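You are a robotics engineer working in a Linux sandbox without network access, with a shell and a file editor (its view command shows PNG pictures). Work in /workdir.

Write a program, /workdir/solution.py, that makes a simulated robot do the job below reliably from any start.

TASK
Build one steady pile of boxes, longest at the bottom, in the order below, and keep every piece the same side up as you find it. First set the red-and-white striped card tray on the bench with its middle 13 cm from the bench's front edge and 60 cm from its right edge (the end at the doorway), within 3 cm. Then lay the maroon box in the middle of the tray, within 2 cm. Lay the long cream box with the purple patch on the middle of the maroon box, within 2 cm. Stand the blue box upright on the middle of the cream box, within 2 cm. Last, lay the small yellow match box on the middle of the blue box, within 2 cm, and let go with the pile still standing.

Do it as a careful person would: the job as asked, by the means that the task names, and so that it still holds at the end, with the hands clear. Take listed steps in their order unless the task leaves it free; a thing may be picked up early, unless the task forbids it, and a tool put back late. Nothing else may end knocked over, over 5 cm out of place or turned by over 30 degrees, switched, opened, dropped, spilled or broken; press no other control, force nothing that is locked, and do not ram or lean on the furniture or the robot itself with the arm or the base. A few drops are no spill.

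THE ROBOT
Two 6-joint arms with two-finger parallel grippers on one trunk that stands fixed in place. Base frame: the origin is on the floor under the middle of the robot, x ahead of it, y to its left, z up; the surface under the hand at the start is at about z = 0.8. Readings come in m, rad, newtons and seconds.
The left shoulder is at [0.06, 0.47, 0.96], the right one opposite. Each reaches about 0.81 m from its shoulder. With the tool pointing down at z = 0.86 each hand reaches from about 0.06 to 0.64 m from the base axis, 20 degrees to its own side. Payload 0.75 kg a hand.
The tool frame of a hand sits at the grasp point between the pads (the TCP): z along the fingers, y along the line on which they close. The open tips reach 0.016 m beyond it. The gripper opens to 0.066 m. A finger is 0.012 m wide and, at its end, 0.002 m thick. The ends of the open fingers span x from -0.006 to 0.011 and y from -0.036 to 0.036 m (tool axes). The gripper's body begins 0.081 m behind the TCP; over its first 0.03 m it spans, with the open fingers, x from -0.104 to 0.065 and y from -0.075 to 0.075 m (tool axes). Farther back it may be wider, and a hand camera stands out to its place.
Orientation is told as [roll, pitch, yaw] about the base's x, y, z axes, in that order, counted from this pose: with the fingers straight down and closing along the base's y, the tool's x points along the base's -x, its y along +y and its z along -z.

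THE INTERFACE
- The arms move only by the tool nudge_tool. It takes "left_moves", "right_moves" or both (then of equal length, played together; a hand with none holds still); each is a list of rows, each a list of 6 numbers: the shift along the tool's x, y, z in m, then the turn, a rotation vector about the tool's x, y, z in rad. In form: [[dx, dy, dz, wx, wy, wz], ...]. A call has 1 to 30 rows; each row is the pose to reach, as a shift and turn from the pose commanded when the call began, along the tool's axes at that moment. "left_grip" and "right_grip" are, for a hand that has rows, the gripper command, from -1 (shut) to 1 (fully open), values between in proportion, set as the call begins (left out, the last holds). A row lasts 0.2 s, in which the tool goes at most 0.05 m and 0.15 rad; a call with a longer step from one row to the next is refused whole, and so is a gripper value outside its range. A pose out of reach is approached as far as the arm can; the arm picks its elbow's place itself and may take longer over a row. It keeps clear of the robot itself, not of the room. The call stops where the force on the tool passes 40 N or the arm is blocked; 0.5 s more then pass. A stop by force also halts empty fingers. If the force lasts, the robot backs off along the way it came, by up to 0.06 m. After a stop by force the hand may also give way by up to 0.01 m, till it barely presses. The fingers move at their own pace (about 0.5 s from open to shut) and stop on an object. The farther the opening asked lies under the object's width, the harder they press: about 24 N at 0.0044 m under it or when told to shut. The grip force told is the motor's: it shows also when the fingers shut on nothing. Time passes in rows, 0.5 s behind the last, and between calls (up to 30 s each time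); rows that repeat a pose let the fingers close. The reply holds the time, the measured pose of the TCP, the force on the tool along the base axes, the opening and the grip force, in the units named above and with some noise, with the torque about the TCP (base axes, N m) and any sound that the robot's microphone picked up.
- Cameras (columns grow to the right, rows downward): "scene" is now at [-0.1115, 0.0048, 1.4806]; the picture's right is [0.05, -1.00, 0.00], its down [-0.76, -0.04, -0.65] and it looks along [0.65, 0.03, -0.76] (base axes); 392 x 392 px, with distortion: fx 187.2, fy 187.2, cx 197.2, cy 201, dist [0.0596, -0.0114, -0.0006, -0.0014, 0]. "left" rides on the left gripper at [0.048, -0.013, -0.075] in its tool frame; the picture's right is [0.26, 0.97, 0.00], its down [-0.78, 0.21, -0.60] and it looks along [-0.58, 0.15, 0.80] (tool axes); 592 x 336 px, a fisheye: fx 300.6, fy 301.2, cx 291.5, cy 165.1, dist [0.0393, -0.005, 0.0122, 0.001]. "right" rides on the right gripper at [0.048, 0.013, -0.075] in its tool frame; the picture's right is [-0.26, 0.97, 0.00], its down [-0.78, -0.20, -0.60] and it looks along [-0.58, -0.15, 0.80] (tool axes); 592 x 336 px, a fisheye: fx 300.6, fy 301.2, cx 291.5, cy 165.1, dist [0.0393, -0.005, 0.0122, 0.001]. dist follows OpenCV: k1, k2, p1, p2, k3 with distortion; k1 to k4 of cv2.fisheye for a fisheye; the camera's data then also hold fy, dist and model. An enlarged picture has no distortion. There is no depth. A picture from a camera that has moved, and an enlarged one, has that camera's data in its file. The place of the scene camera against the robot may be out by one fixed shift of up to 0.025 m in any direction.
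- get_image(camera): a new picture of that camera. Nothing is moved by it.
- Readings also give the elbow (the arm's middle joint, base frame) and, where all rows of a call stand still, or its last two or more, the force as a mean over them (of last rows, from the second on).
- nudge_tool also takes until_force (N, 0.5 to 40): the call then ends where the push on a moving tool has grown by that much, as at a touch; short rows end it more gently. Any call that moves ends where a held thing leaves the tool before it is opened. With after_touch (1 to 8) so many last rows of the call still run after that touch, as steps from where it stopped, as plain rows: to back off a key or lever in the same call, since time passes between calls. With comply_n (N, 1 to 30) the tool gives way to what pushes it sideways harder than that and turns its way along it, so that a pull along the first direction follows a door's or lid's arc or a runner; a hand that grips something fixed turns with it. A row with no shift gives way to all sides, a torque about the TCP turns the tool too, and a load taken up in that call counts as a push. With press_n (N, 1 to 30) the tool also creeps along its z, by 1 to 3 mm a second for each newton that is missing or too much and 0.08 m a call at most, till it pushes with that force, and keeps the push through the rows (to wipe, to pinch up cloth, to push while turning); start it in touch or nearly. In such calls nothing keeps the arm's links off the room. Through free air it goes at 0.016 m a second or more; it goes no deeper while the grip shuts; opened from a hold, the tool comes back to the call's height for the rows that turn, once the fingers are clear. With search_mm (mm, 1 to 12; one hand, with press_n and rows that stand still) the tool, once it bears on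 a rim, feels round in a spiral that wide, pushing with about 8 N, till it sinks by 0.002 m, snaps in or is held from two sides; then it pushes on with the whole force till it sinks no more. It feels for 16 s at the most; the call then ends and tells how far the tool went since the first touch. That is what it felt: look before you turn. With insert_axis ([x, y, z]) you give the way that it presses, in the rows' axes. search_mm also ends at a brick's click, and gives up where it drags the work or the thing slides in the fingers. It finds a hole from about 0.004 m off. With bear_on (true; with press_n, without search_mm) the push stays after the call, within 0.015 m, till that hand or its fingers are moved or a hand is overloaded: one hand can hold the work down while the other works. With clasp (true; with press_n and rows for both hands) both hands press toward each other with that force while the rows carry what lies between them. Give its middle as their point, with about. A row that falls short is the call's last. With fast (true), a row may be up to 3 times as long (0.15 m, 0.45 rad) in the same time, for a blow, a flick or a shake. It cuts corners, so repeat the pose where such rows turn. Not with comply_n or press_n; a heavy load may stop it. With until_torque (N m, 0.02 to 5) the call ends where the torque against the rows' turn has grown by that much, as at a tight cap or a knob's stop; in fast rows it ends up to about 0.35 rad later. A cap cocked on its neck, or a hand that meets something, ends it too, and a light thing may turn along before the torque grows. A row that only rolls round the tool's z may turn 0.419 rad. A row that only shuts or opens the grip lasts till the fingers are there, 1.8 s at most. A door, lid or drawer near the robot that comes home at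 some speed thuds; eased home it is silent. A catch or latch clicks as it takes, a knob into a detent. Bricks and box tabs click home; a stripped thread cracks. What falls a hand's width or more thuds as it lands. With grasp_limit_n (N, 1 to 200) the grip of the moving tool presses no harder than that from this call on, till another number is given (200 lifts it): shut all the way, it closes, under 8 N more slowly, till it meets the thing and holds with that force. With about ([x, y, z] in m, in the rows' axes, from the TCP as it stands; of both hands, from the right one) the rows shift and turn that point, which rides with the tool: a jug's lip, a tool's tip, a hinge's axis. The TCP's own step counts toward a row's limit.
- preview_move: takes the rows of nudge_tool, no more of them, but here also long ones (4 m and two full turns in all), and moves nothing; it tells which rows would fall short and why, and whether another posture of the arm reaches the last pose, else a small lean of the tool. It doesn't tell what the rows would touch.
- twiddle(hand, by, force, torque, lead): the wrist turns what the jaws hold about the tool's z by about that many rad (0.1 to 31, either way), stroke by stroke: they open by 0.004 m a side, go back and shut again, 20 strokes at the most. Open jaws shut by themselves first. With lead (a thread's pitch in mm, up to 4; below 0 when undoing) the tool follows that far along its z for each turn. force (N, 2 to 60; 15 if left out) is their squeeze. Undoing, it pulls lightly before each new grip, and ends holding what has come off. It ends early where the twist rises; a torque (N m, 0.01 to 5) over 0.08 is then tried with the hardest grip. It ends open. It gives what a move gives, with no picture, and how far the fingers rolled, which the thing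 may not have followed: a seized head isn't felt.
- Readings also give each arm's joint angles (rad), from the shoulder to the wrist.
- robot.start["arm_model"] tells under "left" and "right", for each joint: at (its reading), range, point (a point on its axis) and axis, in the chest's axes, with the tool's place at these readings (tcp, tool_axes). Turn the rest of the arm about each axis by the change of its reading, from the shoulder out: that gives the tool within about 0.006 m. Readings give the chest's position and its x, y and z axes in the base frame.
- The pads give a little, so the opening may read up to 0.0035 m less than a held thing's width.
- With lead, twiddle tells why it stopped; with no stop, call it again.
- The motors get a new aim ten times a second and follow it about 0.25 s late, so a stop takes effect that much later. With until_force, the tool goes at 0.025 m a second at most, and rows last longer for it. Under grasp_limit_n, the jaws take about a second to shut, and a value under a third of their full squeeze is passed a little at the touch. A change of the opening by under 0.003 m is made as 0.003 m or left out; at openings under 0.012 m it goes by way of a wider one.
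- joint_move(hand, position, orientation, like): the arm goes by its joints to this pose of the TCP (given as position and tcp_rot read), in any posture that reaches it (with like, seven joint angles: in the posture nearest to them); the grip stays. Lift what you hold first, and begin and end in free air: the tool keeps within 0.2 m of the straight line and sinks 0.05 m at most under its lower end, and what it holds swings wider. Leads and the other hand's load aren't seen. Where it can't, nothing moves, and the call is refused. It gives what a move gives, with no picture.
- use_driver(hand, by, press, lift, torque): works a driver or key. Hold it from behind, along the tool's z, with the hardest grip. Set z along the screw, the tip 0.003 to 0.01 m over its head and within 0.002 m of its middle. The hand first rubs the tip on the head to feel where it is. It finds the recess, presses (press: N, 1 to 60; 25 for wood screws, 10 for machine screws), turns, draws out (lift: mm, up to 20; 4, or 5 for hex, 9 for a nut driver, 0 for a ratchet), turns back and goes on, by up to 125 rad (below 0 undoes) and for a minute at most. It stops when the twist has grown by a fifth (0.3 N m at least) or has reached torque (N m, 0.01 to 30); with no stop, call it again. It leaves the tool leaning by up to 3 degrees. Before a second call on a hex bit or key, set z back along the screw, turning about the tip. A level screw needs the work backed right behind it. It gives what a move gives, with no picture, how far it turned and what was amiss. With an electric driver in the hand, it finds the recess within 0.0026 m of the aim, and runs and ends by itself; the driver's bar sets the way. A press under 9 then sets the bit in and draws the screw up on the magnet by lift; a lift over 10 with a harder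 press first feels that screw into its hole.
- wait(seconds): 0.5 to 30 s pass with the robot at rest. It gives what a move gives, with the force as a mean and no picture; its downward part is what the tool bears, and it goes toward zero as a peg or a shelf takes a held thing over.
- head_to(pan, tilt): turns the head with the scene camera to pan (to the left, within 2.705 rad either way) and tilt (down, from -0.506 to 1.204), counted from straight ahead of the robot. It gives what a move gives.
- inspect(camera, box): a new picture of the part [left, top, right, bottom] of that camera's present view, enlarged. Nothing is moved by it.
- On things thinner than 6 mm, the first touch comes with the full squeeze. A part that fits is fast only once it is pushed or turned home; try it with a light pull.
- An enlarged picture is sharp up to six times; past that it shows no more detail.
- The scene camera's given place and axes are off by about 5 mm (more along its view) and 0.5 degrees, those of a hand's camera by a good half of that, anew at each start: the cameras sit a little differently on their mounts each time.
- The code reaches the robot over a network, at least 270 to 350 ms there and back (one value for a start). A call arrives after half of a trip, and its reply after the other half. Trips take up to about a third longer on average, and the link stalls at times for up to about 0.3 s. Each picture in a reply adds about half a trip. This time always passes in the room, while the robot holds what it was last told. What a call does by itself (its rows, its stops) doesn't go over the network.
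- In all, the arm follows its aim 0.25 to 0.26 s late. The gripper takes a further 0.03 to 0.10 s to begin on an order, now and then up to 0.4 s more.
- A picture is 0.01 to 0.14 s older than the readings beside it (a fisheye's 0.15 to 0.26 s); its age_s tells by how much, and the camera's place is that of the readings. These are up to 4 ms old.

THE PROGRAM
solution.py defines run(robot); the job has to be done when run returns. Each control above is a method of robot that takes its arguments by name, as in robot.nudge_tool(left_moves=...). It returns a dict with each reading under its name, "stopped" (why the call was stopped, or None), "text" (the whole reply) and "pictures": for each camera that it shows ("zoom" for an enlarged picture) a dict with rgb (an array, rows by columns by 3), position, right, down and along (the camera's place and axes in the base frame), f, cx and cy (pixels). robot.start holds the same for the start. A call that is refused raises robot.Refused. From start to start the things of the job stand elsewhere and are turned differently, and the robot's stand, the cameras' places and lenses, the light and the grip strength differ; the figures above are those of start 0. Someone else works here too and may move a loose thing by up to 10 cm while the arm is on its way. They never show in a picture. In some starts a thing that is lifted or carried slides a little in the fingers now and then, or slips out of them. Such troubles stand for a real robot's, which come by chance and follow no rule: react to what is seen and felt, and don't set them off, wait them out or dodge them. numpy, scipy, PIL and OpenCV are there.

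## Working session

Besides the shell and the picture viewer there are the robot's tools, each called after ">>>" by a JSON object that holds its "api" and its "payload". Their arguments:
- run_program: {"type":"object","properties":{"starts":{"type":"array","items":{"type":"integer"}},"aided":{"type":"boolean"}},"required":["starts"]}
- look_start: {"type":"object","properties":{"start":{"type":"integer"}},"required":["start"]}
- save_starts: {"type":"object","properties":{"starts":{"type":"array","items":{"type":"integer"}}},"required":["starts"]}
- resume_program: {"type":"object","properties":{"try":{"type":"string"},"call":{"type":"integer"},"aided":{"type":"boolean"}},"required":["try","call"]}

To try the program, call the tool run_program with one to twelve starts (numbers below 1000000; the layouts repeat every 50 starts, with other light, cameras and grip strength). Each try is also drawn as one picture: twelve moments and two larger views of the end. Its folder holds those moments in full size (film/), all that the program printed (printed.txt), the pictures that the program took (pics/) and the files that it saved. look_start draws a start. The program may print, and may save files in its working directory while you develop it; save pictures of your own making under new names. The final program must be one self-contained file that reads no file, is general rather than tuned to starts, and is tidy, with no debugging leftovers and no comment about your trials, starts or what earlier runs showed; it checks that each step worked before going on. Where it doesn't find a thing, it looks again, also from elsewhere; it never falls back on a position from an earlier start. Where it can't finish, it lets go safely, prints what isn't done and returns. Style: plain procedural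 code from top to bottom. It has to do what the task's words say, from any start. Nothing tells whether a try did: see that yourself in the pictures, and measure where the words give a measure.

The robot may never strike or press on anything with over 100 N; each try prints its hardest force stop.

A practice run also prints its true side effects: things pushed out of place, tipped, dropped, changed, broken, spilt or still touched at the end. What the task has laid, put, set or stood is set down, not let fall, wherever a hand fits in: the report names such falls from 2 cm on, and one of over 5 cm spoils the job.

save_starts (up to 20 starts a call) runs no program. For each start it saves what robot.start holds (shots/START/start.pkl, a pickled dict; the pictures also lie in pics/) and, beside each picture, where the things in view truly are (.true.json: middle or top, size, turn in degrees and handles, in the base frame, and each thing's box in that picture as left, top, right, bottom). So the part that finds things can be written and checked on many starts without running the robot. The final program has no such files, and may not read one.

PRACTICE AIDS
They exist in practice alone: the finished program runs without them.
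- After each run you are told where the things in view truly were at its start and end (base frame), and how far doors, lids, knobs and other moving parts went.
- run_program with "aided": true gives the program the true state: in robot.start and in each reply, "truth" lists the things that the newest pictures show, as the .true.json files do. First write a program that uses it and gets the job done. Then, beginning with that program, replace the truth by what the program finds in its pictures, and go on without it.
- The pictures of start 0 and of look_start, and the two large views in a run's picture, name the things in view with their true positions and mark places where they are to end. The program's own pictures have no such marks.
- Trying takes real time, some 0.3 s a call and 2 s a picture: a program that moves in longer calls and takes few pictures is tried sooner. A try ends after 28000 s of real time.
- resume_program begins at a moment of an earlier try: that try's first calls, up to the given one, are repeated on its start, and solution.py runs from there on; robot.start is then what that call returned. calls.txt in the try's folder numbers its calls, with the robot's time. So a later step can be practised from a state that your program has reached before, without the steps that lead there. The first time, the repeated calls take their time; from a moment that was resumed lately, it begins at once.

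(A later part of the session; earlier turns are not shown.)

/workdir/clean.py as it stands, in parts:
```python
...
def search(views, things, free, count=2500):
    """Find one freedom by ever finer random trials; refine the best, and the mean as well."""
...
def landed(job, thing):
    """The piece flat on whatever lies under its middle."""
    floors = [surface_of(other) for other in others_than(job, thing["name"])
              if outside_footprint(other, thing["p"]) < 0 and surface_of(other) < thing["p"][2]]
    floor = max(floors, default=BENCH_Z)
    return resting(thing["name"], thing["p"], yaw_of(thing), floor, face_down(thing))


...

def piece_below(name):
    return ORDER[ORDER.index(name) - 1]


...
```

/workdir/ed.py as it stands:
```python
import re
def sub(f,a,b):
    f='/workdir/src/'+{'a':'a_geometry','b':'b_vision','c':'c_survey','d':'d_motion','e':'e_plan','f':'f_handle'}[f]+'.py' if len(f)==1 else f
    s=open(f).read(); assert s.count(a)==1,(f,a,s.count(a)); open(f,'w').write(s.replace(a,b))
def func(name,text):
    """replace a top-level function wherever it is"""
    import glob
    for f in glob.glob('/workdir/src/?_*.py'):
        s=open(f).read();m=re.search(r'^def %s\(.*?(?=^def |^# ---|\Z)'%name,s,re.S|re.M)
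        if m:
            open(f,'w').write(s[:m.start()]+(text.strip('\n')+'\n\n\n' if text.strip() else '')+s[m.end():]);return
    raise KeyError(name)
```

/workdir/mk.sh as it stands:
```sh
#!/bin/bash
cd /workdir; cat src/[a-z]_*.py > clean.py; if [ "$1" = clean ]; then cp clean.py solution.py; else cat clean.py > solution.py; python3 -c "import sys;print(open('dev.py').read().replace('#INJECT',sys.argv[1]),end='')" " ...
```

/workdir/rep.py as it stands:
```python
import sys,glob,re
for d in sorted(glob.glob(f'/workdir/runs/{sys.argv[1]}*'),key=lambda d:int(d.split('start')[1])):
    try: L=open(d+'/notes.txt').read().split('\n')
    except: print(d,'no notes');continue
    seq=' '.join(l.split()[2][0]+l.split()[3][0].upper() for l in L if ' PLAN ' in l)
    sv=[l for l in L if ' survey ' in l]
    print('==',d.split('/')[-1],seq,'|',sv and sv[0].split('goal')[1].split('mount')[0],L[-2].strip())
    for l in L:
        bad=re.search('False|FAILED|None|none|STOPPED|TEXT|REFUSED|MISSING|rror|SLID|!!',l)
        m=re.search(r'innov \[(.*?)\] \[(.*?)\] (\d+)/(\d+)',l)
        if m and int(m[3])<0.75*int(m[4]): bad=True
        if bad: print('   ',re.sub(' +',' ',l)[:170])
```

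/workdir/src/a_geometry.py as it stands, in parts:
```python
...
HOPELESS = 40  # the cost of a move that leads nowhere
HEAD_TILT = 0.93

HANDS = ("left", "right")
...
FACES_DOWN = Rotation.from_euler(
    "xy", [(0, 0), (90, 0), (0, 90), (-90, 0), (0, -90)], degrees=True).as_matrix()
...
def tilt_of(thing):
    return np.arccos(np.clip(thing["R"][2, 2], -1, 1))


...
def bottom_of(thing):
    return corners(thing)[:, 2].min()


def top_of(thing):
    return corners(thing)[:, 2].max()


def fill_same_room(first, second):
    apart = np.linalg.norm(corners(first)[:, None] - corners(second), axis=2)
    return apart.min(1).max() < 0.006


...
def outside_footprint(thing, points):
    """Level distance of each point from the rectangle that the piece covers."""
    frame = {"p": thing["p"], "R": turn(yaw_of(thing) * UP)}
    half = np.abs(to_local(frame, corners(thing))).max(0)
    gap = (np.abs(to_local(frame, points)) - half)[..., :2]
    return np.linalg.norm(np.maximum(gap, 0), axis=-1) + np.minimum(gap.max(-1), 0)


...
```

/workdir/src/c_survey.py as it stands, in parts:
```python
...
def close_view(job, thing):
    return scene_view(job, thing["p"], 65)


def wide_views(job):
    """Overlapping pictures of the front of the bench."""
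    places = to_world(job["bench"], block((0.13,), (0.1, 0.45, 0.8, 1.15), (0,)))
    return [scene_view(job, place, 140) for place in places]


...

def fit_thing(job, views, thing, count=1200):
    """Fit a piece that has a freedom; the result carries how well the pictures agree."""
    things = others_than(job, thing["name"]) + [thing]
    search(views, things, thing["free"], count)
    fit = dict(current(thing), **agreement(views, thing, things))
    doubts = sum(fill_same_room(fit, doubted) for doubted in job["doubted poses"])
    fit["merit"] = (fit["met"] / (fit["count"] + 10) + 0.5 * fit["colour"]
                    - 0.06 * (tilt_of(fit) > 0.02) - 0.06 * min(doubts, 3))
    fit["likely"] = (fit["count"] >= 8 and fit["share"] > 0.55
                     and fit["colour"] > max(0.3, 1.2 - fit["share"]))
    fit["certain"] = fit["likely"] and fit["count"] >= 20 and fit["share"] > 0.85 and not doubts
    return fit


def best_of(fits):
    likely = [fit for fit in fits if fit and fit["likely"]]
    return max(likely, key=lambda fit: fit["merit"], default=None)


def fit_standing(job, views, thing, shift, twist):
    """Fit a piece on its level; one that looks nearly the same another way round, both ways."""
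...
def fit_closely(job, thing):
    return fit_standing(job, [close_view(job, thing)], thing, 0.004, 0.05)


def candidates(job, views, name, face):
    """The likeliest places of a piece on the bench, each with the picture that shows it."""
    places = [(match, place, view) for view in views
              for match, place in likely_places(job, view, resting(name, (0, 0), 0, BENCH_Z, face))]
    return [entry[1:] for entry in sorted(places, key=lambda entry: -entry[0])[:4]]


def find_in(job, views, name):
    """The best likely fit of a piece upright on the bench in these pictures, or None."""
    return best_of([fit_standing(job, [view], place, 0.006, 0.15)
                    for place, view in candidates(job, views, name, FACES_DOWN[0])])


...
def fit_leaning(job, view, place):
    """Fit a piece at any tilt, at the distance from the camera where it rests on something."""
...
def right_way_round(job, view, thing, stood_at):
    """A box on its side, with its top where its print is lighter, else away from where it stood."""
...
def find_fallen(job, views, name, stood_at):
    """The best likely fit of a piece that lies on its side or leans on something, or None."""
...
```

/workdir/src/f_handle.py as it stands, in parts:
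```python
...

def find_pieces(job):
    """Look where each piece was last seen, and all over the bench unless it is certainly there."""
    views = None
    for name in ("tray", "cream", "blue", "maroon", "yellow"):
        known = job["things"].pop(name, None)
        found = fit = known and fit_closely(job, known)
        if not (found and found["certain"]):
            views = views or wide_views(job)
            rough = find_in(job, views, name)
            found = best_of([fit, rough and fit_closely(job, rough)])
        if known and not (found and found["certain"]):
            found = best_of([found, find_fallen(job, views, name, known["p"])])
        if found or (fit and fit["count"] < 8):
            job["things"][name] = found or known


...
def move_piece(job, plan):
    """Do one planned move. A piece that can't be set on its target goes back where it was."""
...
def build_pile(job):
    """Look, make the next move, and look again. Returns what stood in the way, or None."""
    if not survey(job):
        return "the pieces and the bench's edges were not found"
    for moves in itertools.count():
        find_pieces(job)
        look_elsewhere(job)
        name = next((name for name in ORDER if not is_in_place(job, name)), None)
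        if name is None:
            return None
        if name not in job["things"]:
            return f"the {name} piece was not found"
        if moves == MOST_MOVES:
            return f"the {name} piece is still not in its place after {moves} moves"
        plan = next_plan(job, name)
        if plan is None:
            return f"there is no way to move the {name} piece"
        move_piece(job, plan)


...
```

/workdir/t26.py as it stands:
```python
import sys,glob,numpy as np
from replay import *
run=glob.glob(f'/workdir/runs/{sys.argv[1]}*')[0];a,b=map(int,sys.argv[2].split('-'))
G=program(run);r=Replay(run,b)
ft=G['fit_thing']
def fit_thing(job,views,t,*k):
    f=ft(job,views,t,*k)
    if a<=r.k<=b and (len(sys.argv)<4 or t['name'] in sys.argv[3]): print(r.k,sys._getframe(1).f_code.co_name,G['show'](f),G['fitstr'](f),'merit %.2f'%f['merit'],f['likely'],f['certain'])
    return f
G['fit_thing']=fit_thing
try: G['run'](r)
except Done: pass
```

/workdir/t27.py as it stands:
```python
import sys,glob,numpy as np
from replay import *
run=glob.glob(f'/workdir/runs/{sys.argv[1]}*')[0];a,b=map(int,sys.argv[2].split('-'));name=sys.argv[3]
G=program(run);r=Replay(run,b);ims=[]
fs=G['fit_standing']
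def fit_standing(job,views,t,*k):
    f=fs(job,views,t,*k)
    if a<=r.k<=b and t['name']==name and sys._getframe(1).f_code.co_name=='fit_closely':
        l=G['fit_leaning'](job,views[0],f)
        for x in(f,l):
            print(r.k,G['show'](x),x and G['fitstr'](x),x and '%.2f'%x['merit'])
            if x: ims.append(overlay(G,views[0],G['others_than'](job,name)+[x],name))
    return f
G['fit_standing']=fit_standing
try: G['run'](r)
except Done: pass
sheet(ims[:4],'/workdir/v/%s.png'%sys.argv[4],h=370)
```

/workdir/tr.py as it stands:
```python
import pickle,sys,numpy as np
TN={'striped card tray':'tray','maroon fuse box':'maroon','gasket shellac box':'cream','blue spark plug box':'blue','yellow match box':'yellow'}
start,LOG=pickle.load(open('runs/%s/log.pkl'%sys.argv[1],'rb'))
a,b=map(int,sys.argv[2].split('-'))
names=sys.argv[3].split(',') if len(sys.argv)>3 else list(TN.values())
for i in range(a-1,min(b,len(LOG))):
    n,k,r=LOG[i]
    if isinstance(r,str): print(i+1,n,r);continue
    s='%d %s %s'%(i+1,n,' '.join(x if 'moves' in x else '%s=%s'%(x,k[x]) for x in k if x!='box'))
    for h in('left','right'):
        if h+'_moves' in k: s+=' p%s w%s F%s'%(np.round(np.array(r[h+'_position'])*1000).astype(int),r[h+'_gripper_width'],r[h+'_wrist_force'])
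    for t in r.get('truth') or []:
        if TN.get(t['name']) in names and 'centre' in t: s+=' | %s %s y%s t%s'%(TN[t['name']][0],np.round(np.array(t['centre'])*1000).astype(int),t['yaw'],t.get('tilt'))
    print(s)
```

View /workdir/runs/018_start104/film.png

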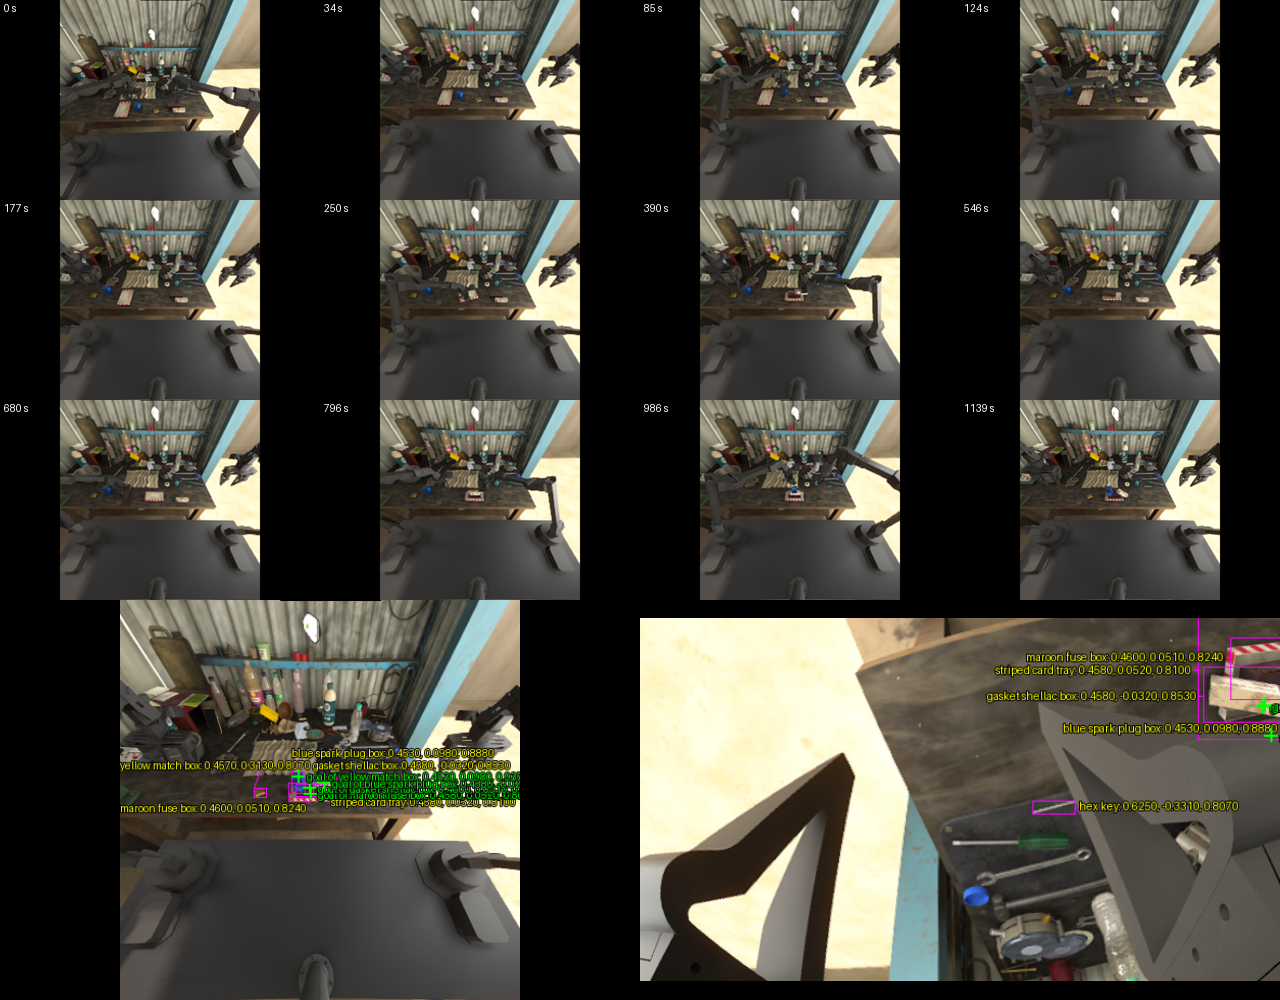

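```bash
cd /workdir && awk '$1>=545 && $1<=700' runs/018_start104/notes.txt | grep -v "settle" | cut -c1-175
```

```text
555    seen tray [455.3  61.6 810.2] yaw -90.2 tilt 0.0 | err [-2.7  9.6  0.2] yaw -0.2 truetilt 0 65/66 c0.81
555    seen cream [455.1  60.4 861.5] yaw 91.2 tilt 0.0 | err [-1.9  9.4 -0.5] yaw 0.2 truetilt 0 49/49 c0.88
555    seen blue [455.4  59.3 923.1] yaw 90.7 tilt 0.0 | err [-2.6  9.3 -0.9] yaw -0.3 truetilt 0 47/50 c1.00
555    seen maroon [456.2  60.7 823.5] yaw 90.8 tilt 0.0 | err [-2.8  9.7 -0.5] yaw -0.2 truetilt 0 49/50 c0.78
555    seen yellow [458.  682.9 807.5] yaw -179.0 tilt 0.0 | err [-2.   8.9  0.5] yaw 0.0 truetilt 0 39/39 c0.84
555 PLAN yellow left cost 1.8 lean 25 head 1>-74 reach 0.378>0.537 bend 0.40>0.88 open 0.058 to [455.4  59.3 974.3] 
557   still_there yellow True
558   sight  left innov [-1.5  1.7 -0.5] [0.1 0.1 0.1] 38/38 c0.91
561   sight  left innov [-0.6 -0.1  1.2] [-0.1  0.1  0.1] 61/62 c0.91
565   seat ('[-2.  -0.9  1.4]', array([0.6, 0.3, 0.1]), '60/61 c0.87')
565  pick_up True width 0.0342
568   load yellow [460.8 682.7 825.7] yaw -179.0 tilt 0.1 | err [-2.2  9.7 -0.3] yaw -0.0 truetilt 1 22/22 c0.82 w 0.0342
569 !! INJECT slide yellow [461.1 326.6 828.6]
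571  set_down False
571  set_down False
581    seen tray [455.3  61.5 810.2] yaw -90.2 tilt 0.0 | err [-2.7  9.5  0.2] yaw -0.2 truetilt 0 65/67 c0.85
581    seen cream [455.1  60.3 861.5] yaw 91.2 tilt 0.0 | err [-1.9  9.3 -0.5] yaw 0.2 truetilt 0 49/49 c0.88
581    seen blue [455.4  59.3 923.1] yaw 90.7 tilt 0.0 | err [-2.6  9.3 -0.9] yaw -0.3 truetilt 0 47/50 c1.00
581    seen maroon [456.1  60.7 823.5] yaw 90.8 tilt 0.0 | err [-2.9  9.7 -0.5] yaw -0.2 truetilt 0 49/50 c0.81
581    seen yellow [459.8 325.3 807.5] yaw 137.8 tilt 0.0 | err [-2.2  9.3  0.5] yaw -0.2 truetilt 0 34/36 c0.85
581 PLAN yellow left cost 2.0 lean 25 head -42>-74 reach 0.349>0.537 bend 0.34>0.88 open 0.058 to [455.4  59.3 974.3] 
583   still_there yellow True
584   sight  left innov [-0.2 -0.1 -0.3] [-0.1 -0.  -0.1] 38/38 c0.94
587   sight  left innov [-0.9 -0.4  0.4] [ 0. -0. -0.] 61/62 c0.93
591   seat ('[-2.2  0.2  2.2]', array([ 0.3, -1.2, -0.1]), '58/58 c0.90')
591  pick_up True width 0.0342
594   load yellow [460.1 324.7 826. ] yaw 137.7 tilt 0.5 | err [-3.9 10.7 -1. ] yaw -0.3 truetilt 1 11/11 c0.75 w 0.0342
600   load yellow [455.4  56.1 997.6] yaw 105.8 tilt 0.3 | err [-0.6 10.1 -1.4] yaw -0.2 truetilt 0 38/39 c0.78 w 0.0342
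601   still_there blue True
603   !! seat ('[0.3 0.5 0.1]', array([ 0.4, -0.3, -0.1]), '56/57 c0.59')
605   load yellow [454.8  60.2 982.9] yaw 105.6 tilt 0.9 | err [-1.2  9.2 -1.1] yaw -0.4 truetilt 0 38/38 c0.81 w 0.0342
607   touch [ 2.  -0.8 -0.3] [9.4, -6.5, 12.3]
610   load yellow [456.6  58.1 974.5] yaw 106.1 tilt 0.8 | err [-2.4 10.1 -0.5] yaw 0.1 truetilt 1 37/39 c0.74 w 0.0342
610  set_down True
631 !! fallen blue [590.6  75.6 824.8] yaw 92.0 tilt 90.0 | err [131.6  27.6 -99.2] yaw 1.0 truetilt 0 16/18 c1.00 [1.   0.04 0.  ]
633    seen tray [455.8  61.1 810.2] yaw -90.1 tilt 0.0 | err [-2.2  9.1  0.2] yaw -0.1 truetilt 0 65/66 c0.85
633    seen cream [456.1  59.2 861.5] yaw 91.4 tilt 0.0 | err [-1.9  9.2 -0.5] yaw -0.6 truetilt 0 49/49 c0.88
633    seen blue [514.1  65.  843.6] yaw -177.4 tilt 0.0 | err [ 55.1  17.  -80.4] yaw -88.4 truetilt 0 18/19 c1.00
633    seen maroon [456.8  59.7 823.5] yaw 91.0 tilt 0.0 | err [-3.2  9.7 -0.5] yaw -0.0 truetilt 0 48/50 c0.78
633    seen yellow [456.8  58.1 974.3] yaw 106.1 tilt 0.0 | err [-1.2  9.1 -0.7] yaw 0.1 truetilt 0 41/42 c0.79
637 PLAN yellow left cost 4.4 lean 25 head -74>-60 reach 0.539>0.363 bend 0.88>0.43 open 0.058 to [456.5 322.  807.5] 
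640   still_there yellow True
641   sight  left innov [-1.1 -1.1  0.8] [-0.2  0.2 -0. ] 37/38 c0.56
644   sight  left innov [-1.  -0.7  0.8] [0.1 0.1 0.1] 60/62 c0.70
648   seat ('[-0.4  0.8  2.6]', array([ 0.3, -1.4, -0.2]), '55/58 c0.60')
648  pick_up True width 0.0342
651   load yellow [456.5  57.6 973.7] yaw 106.2 tilt 0.1 | err [-1.5  9.6 -1.3] yaw 0.2 truetilt 0 19/19 c0.73 w 0.0342
654   !! seat ('[-0.9  0.1  0.4]', array([ 0.2, -0.6,  0.5]), '42/55 c0.95')
655   load yellow [457.2 322.6 824.4] yaw 119.4 tilt 0.4 | err [-0.8  9.6 -2.6] yaw 0.4 truetilt 32 9/15 c0.73 w 0.0342
658   load yellow [455.  321.6 816. ] yaw 120.4 tilt 0.2 | err [-2.   9.6 -4. ] yaw 0.4 truetilt 32 12/18 c0.58 w 0.0342
660   touch [ 1.6 -3.6  3.8] [5.0, -0.7, 13.1]
661   !! seat ('[-0.7 -0.4 -4.5]', array([  0.3, -19.1,  -0.2]), '55/57 c0.90')
662   load yellow [458.3 318.6 815.8] yaw 120.4 tilt 20.4 | err [-2.7  9.6 -0.2] yaw -0.6 truetilt 20 18/18 c0.78 w 0.0342
670   load yellow [456.6 321.2 817.7] yaw 119.6 tilt 0.1 | err [-2.4 10.2 -1.3] yaw -0.4 truetilt 0 9/9 c0.71 w 0.0339
672   touch [-1.7  1.  -0.5] [-0.3, 0.3, 11.9]
674   load yellow [454.8 323.  807. ] yaw 120.0 tilt 0.4 | err [-2.2 10.  -1. ] yaw -0.0 truetilt 0 9/9 c0.76 w 0.0342
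674  set_down True
692 !! fallen cream [490.8 -23.5 818. ] yaw 49.9 tilt 0.0 | err [ 32.8   7.5 -35. ] yaw -40.1 truetilt 39 43/53 c1.00 [-0.  0.  1.]
696    seen tray [455.9  61.3 810.2] yaw -90.1 tilt 0.0 | err [-2.1  9.3  0.2] yaw -0.1 truetilt 0 60/67 c0.85
696    seen cream [490.6 -23.7 818. ] yaw 49.8 tilt 0.0 | err [ 32.6   7.3 -35. ] yaw -40.2 truetilt 39 44/53 c1.00
696    seen blue [503.8 113.5 843.7] yaw -2.9 tilt 0.0 | err [ 47.8  18.5 -44.3] yaw 87.1 truetilt 180 35/42 c1.00
696    seen maroon [456.9  60.3 823.5] yaw 90.9 tilt 0.0 | err [-3.1  9.3 -0.5] yaw -0.1 truetilt 0 60/67 c0.67
696    seen yellow [454.8 322.5 807.5] yaw 120.0 tilt 0.0 | err [-2.2  9.5  0.5] yaw 0.0 truetilt 0 31/31 c0.90
700 PLAN blue left cost 4.2 lean 15 head -3>-30 reach 0.539>0.407 bend 0.88>0.69 open 0.066 to [496.5 462.  843.6] 
```

```bash
cd /workdir && awk '$1>=254 && $1<=420' runs/018_start104/notes.txt | grep -v "settle\|seen \(blue\|yellow\)\|seat" | cut -c1-175
```

```text
254 !! INJECT drop cream [443.2 -10.1 885.5]
256  set_down False
261   load cream [458.5  45.6 884. ] yaw 88.9 tilt 1.2 | err [-5.5 10.6 22. ] yaw -0.1 truetilt 22 32/58 c0.73 w 0.0304
262   still_there maroon False
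263  set_down False
266   touch [-1.   3.3 10.2] [0.1, -3.6, 20.9]
280 !! fallen None None None
285    seen tray [460.9  62.8 810.2] yaw -90.7 tilt 0.0 | err [ -2.1 -15.2   0.2] yaw 0.3 truetilt 0 63/82 c0.85
285    seen cream [ 401.4 -218.1  818. ] yaw 90.7 tilt 0.0 | err [-2.6  9.9  0. ] yaw -0.3 truetilt 0 69/71 c0.98
285    seen maroon [473.1 114.  820. ] yaw 89.4 tilt 0.0 | err [ 1.1 10.  -4. ] yaw 0.4 truetilt 0 75/76 c0.90
285 PLAN maroon left cost 1.8 lean 15 head -91>-91 reach 0.518>0.541 bend 0.83>0.86 open 0.066 to [460.9  62.8 823.5] 
288   still_there maroon True
289   sight  left innov [ 4.   2.1 -4.3] [-0.3  0.2 -0.1] 71/75 c0.86
291   sight  left innov [ 0.3  1.  -1.3] [-0.3  0.1  0. ] 46/47 c0.94
295  pick_up True width 0.0542
298   load maroon [474.1 112.7 870.2] yaw 89.4 tilt 0.7 | err [-0.9  9.7 -0.8] yaw -0.6 truetilt 1 44/45 c1.00 w 0.0542
303   load maroon [460.9  62.6 869.4] yaw 89.2 tilt 0.4 | err [-2.1 10.6 -0.6] yaw 0.2 truetilt 1 86/89 c0.98 w 0.0542
304   still_there tray False
305  set_down False
310   load maroon [461.6  63.  868.7] yaw 89.7 tilt 0.2 | err [-2.4 10.  -0.3] yaw -0.3 truetilt 1 87/89 c0.99 w 0.0542
311   still_there tray False
312  set_down False
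315   touch [ 1.7 -1.2 10. ] [-1.1, 1.3, 9.4]
330    seen tray [461.5  87.2 810.2] yaw -90.5 tilt 0.0 | err [-2.5  9.2  0.2] yaw -0.5 truetilt 0 62/63 c0.88
330    seen cream [ 401.4 -218.3  818. ] yaw 90.8 tilt 0.0 | err [-2.6  9.7  0. ] yaw -0.2 truetilt 0 71/71 c0.98
330    seen maroon [481.5 113.8 823.5] yaw 83.5 tilt 0.0 | err [ 5.5 10.8 -8.5] yaw -6.5 truetilt 8 66/75 c0.98
334 PLAN maroon left cost 6.9 lean 0 head -96>-0 reach 0.548>0.407 bend 0.96>0.81 open 0.064 to [456.5 342.  820. ] 
337   still_there maroon True
338   sight FAILED left innov [-0.8 -1.   0.6] [-0.1  0.1 -0. ] 22/64 c0.92
338  pick_up False width 0.0661
355 !! fallen maroon [477.7 112.8 828. ] yaw 90.2 tilt 7.9 | err [ 1.7  9.8 -4. ] yaw 0.2 truetilt 8 71/71 c0.98 [-0.03 -0.14  0.99]
356    seen tray [461.5  87.2 810.2] yaw -90.5 tilt 0.0 | err [-2.5  9.2  0.2] yaw -0.5 truetilt 0 61/62 c0.88
356    seen cream [ 401.5 -218.4  818. ] yaw 90.8 tilt 0.0 | err [-2.5  9.6  0. ] yaw -0.2 truetilt 0 71/71 c0.97
356    seen maroon [477.7 112.8 828. ] yaw 90.2 tilt 7.9 | err [ 1.7  9.8 -4. ] yaw 0.2 truetilt 8 71/71 c0.98
360 PLAN maroon left cost 4.6 lean 3 head -90>-0 reach 0.559>0.408 bend 0.97>0.74 open 0.066 to [456.5 342.  820. ] 
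363   still_there maroon True
364   sight  left innov [2.1 0.1 0.4] [-0.2 -0.1 -0.3] 63/69 c1.00
366   sight  left innov [ 0.4  1.2 -1.7] [-0.2 -0.1 -0. ] 46/47 c1.00
370  pick_up True width 0.0542
373   load maroon [479.9 113.7 876. ] yaw 90.4 tilt 8.1 | err [ 1.9 10.7 -4. ] yaw 0.4 truetilt 8 48/49 c1.00 w 0.0542
377   load maroon [456.9 341.2 837.5] yaw 179.9 tilt 1.9 | err [-1.1 10.2 -0.5] yaw -0.1 truetilt 2 42/42 c1.00 w 0.0542
380   load maroon [457.2 341.8 829.3] yaw -179.7 tilt 0.2 | err [-1.8  9.8  0.3] yaw 0.3 truetilt 2 42/42 c1.00 w 0.0542
382   touch [-0.6  0.9  1.1] [-1.0, 0.5, 8.5]
384   load maroon [455.8 342.6 820.7] yaw -179.7 tilt 1.3 | err [-1.2  9.6  0.7] yaw 0.3 truetilt 1 42/42 c1.00 w 0.0542
384  set_down True
393    seen tray [461.4  87.2 810.2] yaw -90.5 tilt 0.0 | err [-2.6  9.2  0.2] yaw -0.5 truetilt 0 81/82 c0.99
393    seen cream [ 401.4 -218.3  818. ] yaw 90.8 tilt 0.0 | err [-2.6  9.7  0. ] yaw -0.2 truetilt 0 71/71 c0.98
393    seen maroon [454.8 341.6 820. ] yaw -179.8 tilt 0.0 | err [-2.2  8.6 -0. ] yaw 0.2 truetilt 0 76/76 c1.00
393 PLAN tray left cost 1.0 lean 20 head -90>-90 reach 0.470>0.484 bend 0.68>0.69 open 0.030 to [456.5  62.  810.2] 
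396   still_there tray True
397   sight  left innov [-0.2 -0.4  0.1] [ 0. -0.  0.] 39/44 c0.08
400   sight  left innov [-0.  -0.2  0.8] [ 0.1 -0.1 -0.1] 12/15 c0.04
404  pick_up True width 0.0017
407   load tray [459.7  86.5 822.4] yaw -90.3 tilt 0.5 | err [-0.3  9.5 -3.6] yaw -0.3 truetilt 0 39/40 c1.00 w 0.0017
410   load tray [454.7  62.4 824.6] yaw -89.9 tilt 0.1 | err [-0.3  9.4 -2.4] yaw 0.1 truetilt 0 37/38 c0.97 w 0.0017
413   load tray [457.2  60.4 820.3] yaw -90.3 tilt 0.3 | err [-0.8  9.4 -2.7] yaw -0.3 truetilt 1 37/38 c1.00 w 0.0017
416   touch [-0.8  0.7 -1.9] [1.4, -1.3, 7.2]
418   load tray [455.5  62.4 808. ] yaw -90.2 tilt 0.2 | err [-0.5  9.4 -3. ] yaw -0.2 truetilt 0 37/37 c0.98 w 0.0017
418  set_down True
```

```bash
cd /workdir && python3 t26.py 018_start104 611-634 blue 2>&1 | cut -c1-170; H=330 python3 replay.py 018_start104 555-555,614-622 fit_thing
```

```text
620 fit_standing blue [457.1  57.9 923.1] yaw 90.8 tilt 0.0 | err [-1.9  9.9 -0.9] yaw -0.2 truetilt 0 29/35 c0.92 merit 1.12 True False
620 fit_standing blue [455.3  55.7 923.1] yaw -179.5 tilt 0.0 | err [-3.7  7.7 -0.9] yaw 89.5 truetilt 0 30/37 c0.93 merit 1.11 True False
624 fit_standing blue [579.3  68.2 843.7] yaw 98.6 tilt 0.0 | err [120.3  20.2 -80.3] yaw 7.6 truetilt 0 6/8 c0.75 merit 0.74 True False
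624 fit_standing blue [578.8  69.5 843.6] yaw -171.6 tilt 0.0 | err [119.8  21.5 -80.4] yaw -82.6 truetilt 0 7/12 c0.80 merit 0.74 True False
624 fit_standing blue [508.2  68.9 843.6] yaw 97.8 tilt 0.0 | err [ 49.2  20.9 -80.4] yaw 6.8 truetilt 0 7/9 c1.00 merit 0.91 True False
624 fit_standing blue [507.9  66.9 843.6] yaw -172.1 tilt 0.0 | err [ 48.9  18.9 -80.4] yaw -83.1 truetilt 0 7/9 c0.98 merit 0.88 True False
624 fit_standing blue [515.3  62.  843.7] yaw 95.0 tilt 0.0 | err [ 56.3  14.  -80.3] yaw 4.0 truetilt 0 7/8 c1.00 merit 0.92 True False
624 fit_standing blue [514.2  64.8 843.6] yaw -175.3 tilt 0.0 | err [ 55.2  16.8 -80.4] yaw -86.3 truetilt 0 8/8 c1.00 merit 0.94 True False
624 fit_standing blue [574.6  75.5 843.6] yaw 90.9 tilt 0.0 | err [115.6  27.5 -80.4] yaw -0.1 truetilt 0 8/10 c0.86 merit 0.87 True False
624 fit_standing blue [574.2  74.2 843.6] yaw -179.0 tilt 0.0 | err [115.2  26.2 -80.4] yaw -90.0 truetilt 0 6/10 c0.86 merit 0.75 True False
625 fit_standing blue [514.1  65.  843.6] yaw -177.4 tilt 0.0 | err [ 55.1  17.  -80.4] yaw -88.4 truetilt 0 18/19 c1.00 merit 1.14 True False
625 fit_standing blue [510.3  62.9 843.6] yaw -87.6 tilt 0.0 | err [ 51.3  14.9 -80.4] yaw 1.4 truetilt 0 13/17 c0.97 merit 0.98 True False
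626 fit_standing blue [576.   72.1 843.6] yaw 108.9 tilt 0.0 | err [117.   24.1 -80.4] yaw 17.9 truetilt 0 16/27 c0.75 merit 0.81 True False
626 fit_standing blue [574.1  73.  843.6] yaw -161.7 tilt 0.0 | err [115.1  25.  -80.4] yaw -72.7 truetilt 0 15/27 c1.00 merit 0.91 True False
626 fit_leaning blue [576.9  70.5 849.7] yaw 111.3 tilt 4.5 | err [117.9  22.5 -74.3] yaw 20.3 truetilt 0 17/31 c0.81 merit 0.76 True False
626 fit_leaning blue [581.3  71.1 845.6] yaw 111.5 tilt 4.5 | err [122.3  23.1 -78.4] yaw 20.5 truetilt 0 17/31 c0.81 merit 0.78 True False
627 fit_standing blue [507.2  66.3 843.6] yaw 102.7 tilt 0.0 | err [ 48.2  18.3 -80.4] yaw 11.7 truetilt 0 15/23 c1.00 merit 0.98 True False
627 fit_standing blue [505.6  64.3 843.6] yaw -167.7 tilt 0.0 | err [ 46.6  16.3 -80.4] yaw -78.7 truetilt 0 14/18 c0.99 merit 1.00 True False
627 fit_leaning blue [511.   70.5 852.2] yaw 93.9 tilt 2.0 | err [ 52.   22.5 -71.8] yaw 2.9 truetilt 0 12/18 c1.00 merit 0.89 True False
628 fit_standing blue [592.   79.5 824.8] yaw 99.2 tilt 90.0 | err [133.   31.5 -99.2] yaw 8.2 truetilt 0 15/20 c1.00 merit 0.95 True False
628 fit_leaning blue [591.6  78.1 828.6] yaw 96.8 tilt 96.3 | err [132.6  30.1 -95.4] yaw 5.8 truetilt 0 17/24 c1.00 merit 0.96 True False
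628 fit_leaning blue [590.   78.  829.8] yaw 96.8 tilt 96.4 | err [131.   30.  -94.2] yaw 5.8 truetilt 0 16/22 c1.00 merit 0.97 True False
629 fit_standing blue [590.6  75.6 824.8] yaw 92.0 tilt 90.0 | err [131.6  27.6 -99.2] yaw 1.0 truetilt 0 16/18 c1.00 merit 1.04 True False
629 fit_leaning blue [597.8  65.9 832.4] yaw 87.7 tilt 88.9 | err [138.8  17.9 -91.6] yaw -3.3 truetilt 0 18/35 c0.94 merit 0.81 False False
629 fit_leaning blue [605.2  66.7 825.8] yaw 87.3 tilt 88.8 | err [146.2  18.7 -98.2] yaw -3.7 truetilt 0 20/35 c0.94 merit 0.87 True False
630 fit_standing blue [594.8  71.5 822.8] yaw -1.8 tilt 90.0 | err [ 135.8   23.5 -101.2] yaw 87.2 truetilt 0 18/24 c1.00 merit 0.99 True False
630 fit_leaning blue [600.   70.3 829. ] yaw -5.1 tilt 91.7 | err [141.   22.3 -95. ] yaw 83.9 truetilt 0 18/34 c1.00 merit 0.86 False False
630 fit_leaning blue [605.9  70.8 823.7] yaw -5.3 tilt 91.8 | err [ 146.9   22.8 -100.3] yaw 83.7 truetilt 0 19/33 c1.00 merit 0.89 True False
631 fit_standing blue [595.   75.8 822.8] yaw 3.9 tilt 90.0 | err [ 136.    27.8 -101.2] yaw -87.1 truetilt 0 15/18 c1.00 merit 0.98 True False
631 fit_leaning blue [588.6  73.  825.7] yaw 10.9 tilt 102.7 | err [129.6  25.  -98.3] yaw -80.1 truetilt 0 21/29 c0.98 merit 0.97 True False
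631 fit_leaning blue [579.7  72.1 833.7] yaw 10.9 tilt 102.8 | err [120.7  24.1 -90.3] yaw -80.1 truetilt 0 17/23 c0.98 merit 0.96 True False
4 pictures
```

View /workdir/v/a.png

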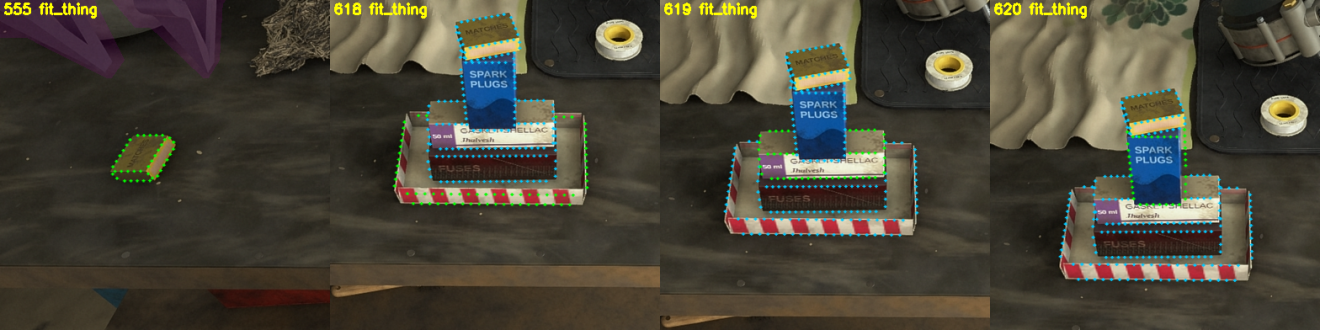

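```bash
cd /workdir && python3 - <<'E'
import glob,re,collections,numpy as np
st=collections.defaultdict(list)
for f in sorted(glob.glob('runs/01[2-8]*/notes.txt')):
    for l in open(f):
        m=re.search(r'seen (\w+) \[\s*(\S+)\s+(\S+)\s+(\S+)\s*\].*err \[\s*(\S+)\s+(\S+)\s+(\S+)\s*\].* (\d+)/(\d+) c(\S+)',l)
        if not m: continue
        n=m[1];z=float(m[4]);inp=z>{'tray':0,'maroon':822,'cream':850,'blue':900,'yellow':950}[n]
        st[n,inp].append((int(m[8])/max(1,int(m[9])),int(m[9]),float(m[10]),f,l))
for k,v in sorted(st.items()):
    s=np.array([x[:3] for x in v]);print(k,len(v),'share<.85: %d'%(s[:,0]<.845).sum(),'min share %.2f count %d colour %.2f'%tuple(s.min(0)), 'p5',np.percentile(s,5,axis=0).round(2))
for k,v in sorted(st.items()):
    if k[1]:
        for x in sorted(v)[:4]: print(x[3][5:-10],re.sub(' +',' ',x[4].strip())[:150])
E
```

```text
('blue', False) 552 share<.85: 27 min share 0.67 count 19 colour 0.81 p5 [ 0.87 45.    0.93]
('blue', True) 115 share<.85: 0 min share 0.88 count 31 colour 0.71 p5 [ 0.9 35.   0.8]
('cream', False) 470 share<.85: 3 min share 0.57 count 53 colour 0.53 p5 [ 0.91 63.    0.62]
('cream', True) 197 share<.85: 0 min share 0.91 count 44 colour 0.81 p5 [ 0.98 46.    0.83]
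('maroon', False) 370 share<.85: 20 min share 0.58 count 53 colour 0.50 p5 [ 0.84 56.    0.9 ]
('maroon', True) 296 share<.85: 0 min share 0.85 count 41 colour 0.64 p5 [ 0.95 44.    0.71]
('tray', True) 665 share<.85: 22 min share 0.69 count 57 colour 0.61 p5 [ 0.9 65.   0.8]
('yellow', False) 609 share<.85: 2 min share 0.71 count 26 colour 0.46 p5 [ 0.89 29.    0.57]
('yellow', True) 52 share<.85: 0 min share 0.92 count 29 colour 0.49 p5 [ 0.94 36.    0.61]
016_start71 312 seen blue [411.3 64. 923.2] yaw -89.8 tilt 0.0 | err [-0.7 11. -0.8] yaw -0.8 truetilt 0 28/32 c0.92
016_start63 359 seen blue [355. -46.1 923.1] yaw 178.4 tilt 0.0 | err [-7. 5.9 -0.9] yaw -2.6 truetilt 0 36/41 c1.00
013_start11 262 seen blue [407.1 -58.7 923.2] yaw -90.7 tilt 0.0 | err [ 3.1 -9.7 -0.8] yaw -0.7 truetilt 0 54/61 c1.00
016_start61 310 seen blue [413.5 -35. 923.2] yaw -90.8 tilt 0.0 | err [ 3.5 9. -0.8] yaw -1.8 truetilt 0 42/47 c1.00
016_start69 290 seen cream [347.2 30.6 861.5] yaw 90.2 tilt 0.0 | err [-1.8 -9.4 -0.5] yaw 0.2 truetilt 0 59/65 c0.91
016_start69 329 seen cream [347. 29.6 861.5] yaw 90.1 tilt 0.0 | err [-2. -9.4 -0.5] yaw 0.1 truetilt 0 52/57 c0.86
016_start69 372 seen cream [346.9 29.3 861.5] yaw 90.2 tilt 0.0 | err [-1.1 -8.7 -0.5] yaw 0.2 truetilt 0 52/57 c0.88
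013_start23 301 seen cream [470.6 0.3 861.5] yaw 90.3 tilt 0.0 | err [10.6 -1.7 -0.5] yaw 0.3 truetilt 0 44/45 c0.88
018_start104 727 seen maroon [457.1 60.3 823.5] yaw 90.4 tilt 0.0 | err [-2.9 9.3 -0.5] yaw -0.6 truetilt 0 57/67 c0.67
018_start105 193 seen maroon [ 468.5 -117.9 823.5] yaw 89.4 tilt 0.0 | err [ 25.5 8.1 -17.5] yaw 0.4 truetilt 0 64/75 c1.00
018_start104 330 seen maroon [481.5 113.8 823.5] yaw 83.5 tilt 0.0 | err [ 5.5 10.8 -8.5] yaw -6.5 truetilt 8 66/75 c0.98
013_start14 329 seen maroon [471.5 -6.3 823.5] yaw 90.0 tilt 0.0 | err [13.5 -7.3 -0.5] yaw 0.0 truetilt 0 37/42 c1.00
015_start59 13 seen tray [326.9 333.6 810.2] yaw -179.4 tilt 0.0 | err [ 0.9 16.6 0.2] yaw 0.6 truetilt 0 82/118 c0.99
013_start23 15 seen tray [475.9 280.5 810.2] yaw -179.9 tilt 0.0 | err [29.9 14.5 0.2] yaw 0.1 truetilt 0 65/93 c0.98
013_start21 15 seen tray [427.3 397.5 810.2] yaw -179.8 tilt 0.0 | err [ 2.3 20.5 0.2] yaw 0.2 truetilt 0 71/101 c0.93
012_start8 14 seen tray [392.6 300.7 810.2] yaw 0.2 tilt 0.0 | err [12.6 14.7 0.2] yaw 0.2 truetilt 0 85/118 c0.97
016_start64 314 seen yellow [475.1 2.9 974.3] yaw -166.6 tilt 0.0 | err [14.1 2.9 -0.7] yaw 0.4 truetilt 0 33/36 c0.93
013_start13 329 seen yellow [362.6 -53.1 974.3] yaw -175.3 tilt 0.0 | err [ 0.6 2.9 -0.7] yaw -0.3 truetilt 0 38/41 c0.96
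016_start68 317 seen yellow [467.8 50.8 974.3] yaw 29.6 tilt 0.0 | err [ 7.8 5.8 -0.7] yaw -0.4 truetilt 0 42/45 c0.83
013_start21 335 seen yellow [406.9 63.2 974.3] yaw 105.1 tilt 0.0 | err [-2.1 11.2 -0.7] yaw 0.1 truetilt 0 34/36 c0.63
```

```bash
cd /workdir && python3 - <<'E'
from ed import *
func('find_pieces','''
def check_last_places(job):
    """Refit each piece where it was; name those that are certain, or bear one that is sure."""
    fits, sure = [fit_closely(job, thing) for thing in job["things"].values()], []
    for fit in sorted(fits, key=top_of, reverse=True):
        name = fit["name"]
        if fit["certain"] or any(bears(fit, job["things"][other]) for other in sure):
            sure.append(name)
        if fit["likely"]:
            job["things"][name] = dict(fit, merit=fit["merit"] + STAYED_PUT)
        elif name in sure or fit["count"] < 8:
            job["things"][name] = dict(job["things"][name], merit=0.0, likely=True, certain=False)
        else:
            del job["things"][name]
    return sure


def find_pieces(job):
    """Look where each piece was last seen, and all over the bench unless it is surely there."""
    last_seen = dict(job["things"])
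    sure = check_last_places(job)
    sought = [name for name in ("tray", "cream", "blue", "maroon", "yellow") if name not in sure]
    views = wide_views(job) if sought else None
    for name in sought:
        rough = find_in(job, views, name)
        found = best_of([job["things"].get(name), rough and fit_closely(job, rough)])
        if name in last_seen and not (found and found["certain"]):
            found = best_of([found, find_fallen(job, views, name, last_seen[name]["p"])])
        if found:
            job["things"][name] = found
''')
sub('e','''def piece_below(name):''','''def bears(lower, upper):
    return (abs(top_of(lower) - bottom_of(upper)) < 0.003
            and outside_footprint(lower, upper["p"]) < 0)


def piece_below(name):''')
sub('a','''HEAD_TILT = 0.93
''','''STAYED_PUT = 0.08  # the merit that a fit gains by lying where the piece was last seen
HEAD_TILT = 0.93
''')
sub('c','''    doubts = sum(fill_same_room(fit, doubted) for doubted in job["doubted poses"])
''','''    doubts = doubts_about(job, fit)
''')
sub('c','0.06 * min(doubts, 3))','STAYED_PUT * min(doubts, 3))')
sub('c','''def fit_thing(job, views, thing, count=1200):''','''def doubts_about(job, thing):
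    """How often the piece could not be taken from this pose."""
    return sum(fill_same_room(thing, doubted) for doubted in job["doubted poses"])


def fit_thing(job, views, thing, count=1200):''')
sub('f','''        if plan is None:
            return f"there is no way to move the {name} piece"
        move_piece(job, plan)
''','''        if plan:
            move_piece(job, plan)
        elif doubts_about(job, job["things"][name]) < 3:
            job["doubted poses"].append(job["things"][name])
        else:
            return f"there is no way to move the {name} piece"
''')
E
./mk.sh; python3 t26.py 018_start106 240-261 cream | cut -c1-170; python3 t27.py 018_start106 240-262 cream b; python3 tr.py 018_start106 258-261 cream | cut -c1-250
```

```text
1737 clean.py
247 fit_standing cream [ 389.  -116.9  818. ] yaw 90.7 tilt 0.0 | err [ -2.    2.1 -23. ] yaw -0.3 truetilt 23 46/69 c0.78 merit 0.97 True False
251 fit_standing cream [ 402.9 -123.6  818. ] yaw 69.3 tilt 0.0 | err [ 11.9  -4.6 -23. ] yaw -21.7 truetilt 23 27/31 c0.99 merit 1.17 True True
251 fit_standing cream [558.   37.9 818. ] yaw 88.2 tilt 0.0 | err [167.  156.9 -23. ] yaw -2.8 truetilt 23 18/32 c0.97 merit 0.93 True False
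251 fit_standing cream [557.7  37.8 818. ] yaw 88.9 tilt 0.0 | err [166.7 156.8 -23. ] yaw -2.1 truetilt 23 18/32 c1.00 merit 0.94 True False
251 fit_standing cream [601.8  -5.8 818. ] yaw 0.9 tilt 0.0 | err [210.8 113.2 -23. ] yaw 89.9 truetilt 23 13/20 c0.99 merit 0.96 True False
252 fit_standing cream [ 402.5 -123.7  818. ] yaw 69.2 tilt 0.0 | err [ 11.5  -4.7 -23. ] yaw -21.8 truetilt 23 48/65 c1.00 merit 1.15 True False
253 fit_standing cream [ 404.1 -120.   818. ] yaw 69.1 tilt 0.0 | err [ 13.1  -1.  -23. ] yaw -21.9 truetilt 23 47/61 c1.00 merit 1.17 True False
253 fit_leaning cream [ 393.6 -115.9  830.2] yaw 75.4 tilt 7.2 | err [  2.6   3.1 -10.8] yaw -15.6 truetilt 23 61/70 c0.99 merit 1.20 True True
253 fit_leaning cream [ 373.1 -111.2  856.8] yaw 75.6 tilt 6.5 | err [-17.9   7.8  15.8] yaw -15.4 truetilt 23 59/74 c0.99 merit 1.14 True False
254 fit_standing cream [556.3  37.  818. ] yaw 90.2 tilt 0.0 | err [165.3 156.  -23. ] yaw -0.8 truetilt 23 22/64 c1.00 merit 0.80 False False
254 fit_leaning cream [553.4  35.4 821.3] yaw 84.8 tilt 6.4 | err [162.4 154.4 -19.7] yaw -6.2 truetilt 23 32/73 c1.00 merit 0.83 False False
254 fit_leaning cream [550.5  35.9 824. ] yaw 85.1 tilt 6.4 | err [159.5 154.9 -17. ] yaw -5.9 truetilt 23 32/73 c1.00 merit 0.83 False False
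255 fit_standing cream [ 405.7 -119.6  815.8] yaw 69.3 tilt 90.0 | err [ 14.7  -0.6 -25.2] yaw -21.7 truetilt 23 55/63 c0.98 merit 1.19 True True
256 fit_standing cream [559.6  42.4 815.8] yaw 88.3 tilt 90.0 | err [168.6 161.4 -25.2] yaw -2.7 truetilt 23 21/64 c1.00 merit 0.73 False False
256 fit_leaning cream [555.2  36.  818.9] yaw 93.0 tilt 97.1 | err [164.2 155.  -22.1] yaw 2.0 truetilt 23 25/64 c1.00 merit 0.78 False False
256 fit_leaning cream [553.8  36.  820.2] yaw 93.1 tilt 97.1 | err [162.8 155.  -20.8] yaw 2.1 truetilt 23 25/64 c1.00 merit 0.79 False False
257 fit_standing cream [558.5  -7.  861.9] yaw 2.6 tilt 90.0 | err [167.5 112.   20.9] yaw -88.4 truetilt 23 27/45 c0.94 merit 0.91 True False
257 fit_leaning cream [556.   -6.7 871.7] yaw 3.5 tilt 100.4 | err [165.  112.3  30.7] yaw -87.5 truetilt 23 29/49 c0.97 merit 0.93 True False
257 fit_leaning cream [564.6  -6.9 863.4] yaw 3.6 tilt 100.7 | err [173.6 112.1  22.4] yaw -87.4 truetilt 23 29/47 c0.97 merit 0.95 True False
258 fit_standing cream [555.6  71.4 861.9] yaw 102.8 tilt 90.0 | err [164.6 190.4  20.9] yaw 11.8 truetilt 23 21/64 c1.00 merit 0.73 False False
258 fit_leaning cream [551.9  74.3 871.6] yaw 90.0 tilt 84.0 | err [160.9 193.3  30.6] yaw -1.0 truetilt 23 23/49 c1.00 merit 0.84 False False
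258 fit_leaning cream [560.6  75.4 863.4] yaw 89.7 tilt 83.9 | err [169.6 194.4  22.4] yaw -1.3 truetilt 23 23/49 c1.00 merit 0.84 False False
247 cream [ 389.  -116.9  818. ] yaw 90.7 tilt 0.0 | err [ -2.    2.1 -23. ] yaw -0.3 truetilt 23 46/69 c0.78 0.97
247 cream [ 384.8 -116.4  840.3] yaw 90.5 tilt 22.9 | err [-6.2  2.6 -0.7] yaw -0.5 truetilt 23 77/78 c1.00 1.32
252 cream [ 402.5 -123.7  818. ] yaw 69.2 tilt 0.0 | err [ 11.5  -4.7 -23. ] yaw -21.8 truetilt 23 48/65 c1.00 1.15
252 cream [ 384.5 -116.3  840.8] yaw 90.4 tilt 22.8 | err [-6.5  2.7 -0.2] yaw -0.6 truetilt 23 78/79 c1.00 1.32
258 inspect camera=scene | c [ 391 -119  841] y-89.0 t23
259 inspect camera=scene | c [ 391 -119  841] y-89.0 t23
260 inspect camera=scene | c [ 391 -119  841] y-89.0 t23
261 inspect camera=scene | c [ 391 -119  841] y-89.0 t23
```

```bash
cd /workdir && python3 - <<'E'
from ed import *
func('check_last_places','''
def surely_there(fits):
    """The names of the pieces that are seen for certain, or that bear one that is there."""
    sure = []
    for fit in sorted(fits.values(), key=top_of, reverse=True):
        if fit["certain"] or any(bears(fit, fits[name]) for name in sure):
            sure.append(fit["name"])
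    return sure
''')
func('find_pieces','''
def find_pieces(job):
    """Look where each piece was last seen, and all over the bench unless it is surely there."""
    last_seen = dict(job["things"])
    fits = {name: fit_closely(job, thing) for name, thing in last_seen.items()}
    sure = surely_there(fits)
    for name, fit in fits.items():
        if fit["likely"]:
            job["things"][name] = fits[name] = dict(fit, merit=fit["merit"] + STAYED_PUT)
        elif name not in sure and fit["count"] >= 8:
            del job["things"][name]
    sought = [name for name in ("tray", "cream", "blue", "maroon", "yellow") if name not in sure]
    views = wide_views(job) if sought else []
    for name in sought:
        rough = find_in(job, views, name)
        found = best_of([fits.get(name), rough and fit_closely(job, rough)])
        if name in last_seen and not (found and found["certain"]):
            found = best_of([found, find_fallen(job, views, last_seen[name])])
        if found:
            job["things"][name] = found
''')
func('find_fallen','''
def find_fallen(job, views, last_seen):
    """The best likely fit of a piece that lies on its side or leans on something, or None."""
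    name, places, fits = last_seen["name"], [landed(job, last_seen)], []
    for face in FACES_DOWN[:1 if name == "tray" else 3]:
        places += [place for place, _ in candidates(job, views, name, face)[:2]]
    for place in places:
        view = close_view(job, place)
        fit = fit_standing(job, [view], place, 0.006, 0.15)
        if not (fit["certain"] and fit["share"] > 0.92):
            fit = best_of([fit, fit_leaning(job, view, fit)])
        if fit and tilt_of(fit) > np.pi / 4:
            fit = right_way_round(job, view, fit, last_seen["p"])
        fits.append(fit)
    return best_of(fits)
''')
E
./mk.sh "INJECT=[[(('maroon',True),'drop'),(('blue',True),'slide')],[(('maroon',True),'slide'),(('cream',True),'slide')],[(('tray',True),'drop'),(('cream',True),'drop'),(('yellow',True),'slide')],[(('tray',True),'slide'),(('blue',True),'drop'),(('yellow',True),'drop')]];MOST_MOVES=18"; awk 'length>100' src/*.py; sed -i 's/for f in sorted/for f in sorted/' rep.py
```

```text
1738 clean.py
```

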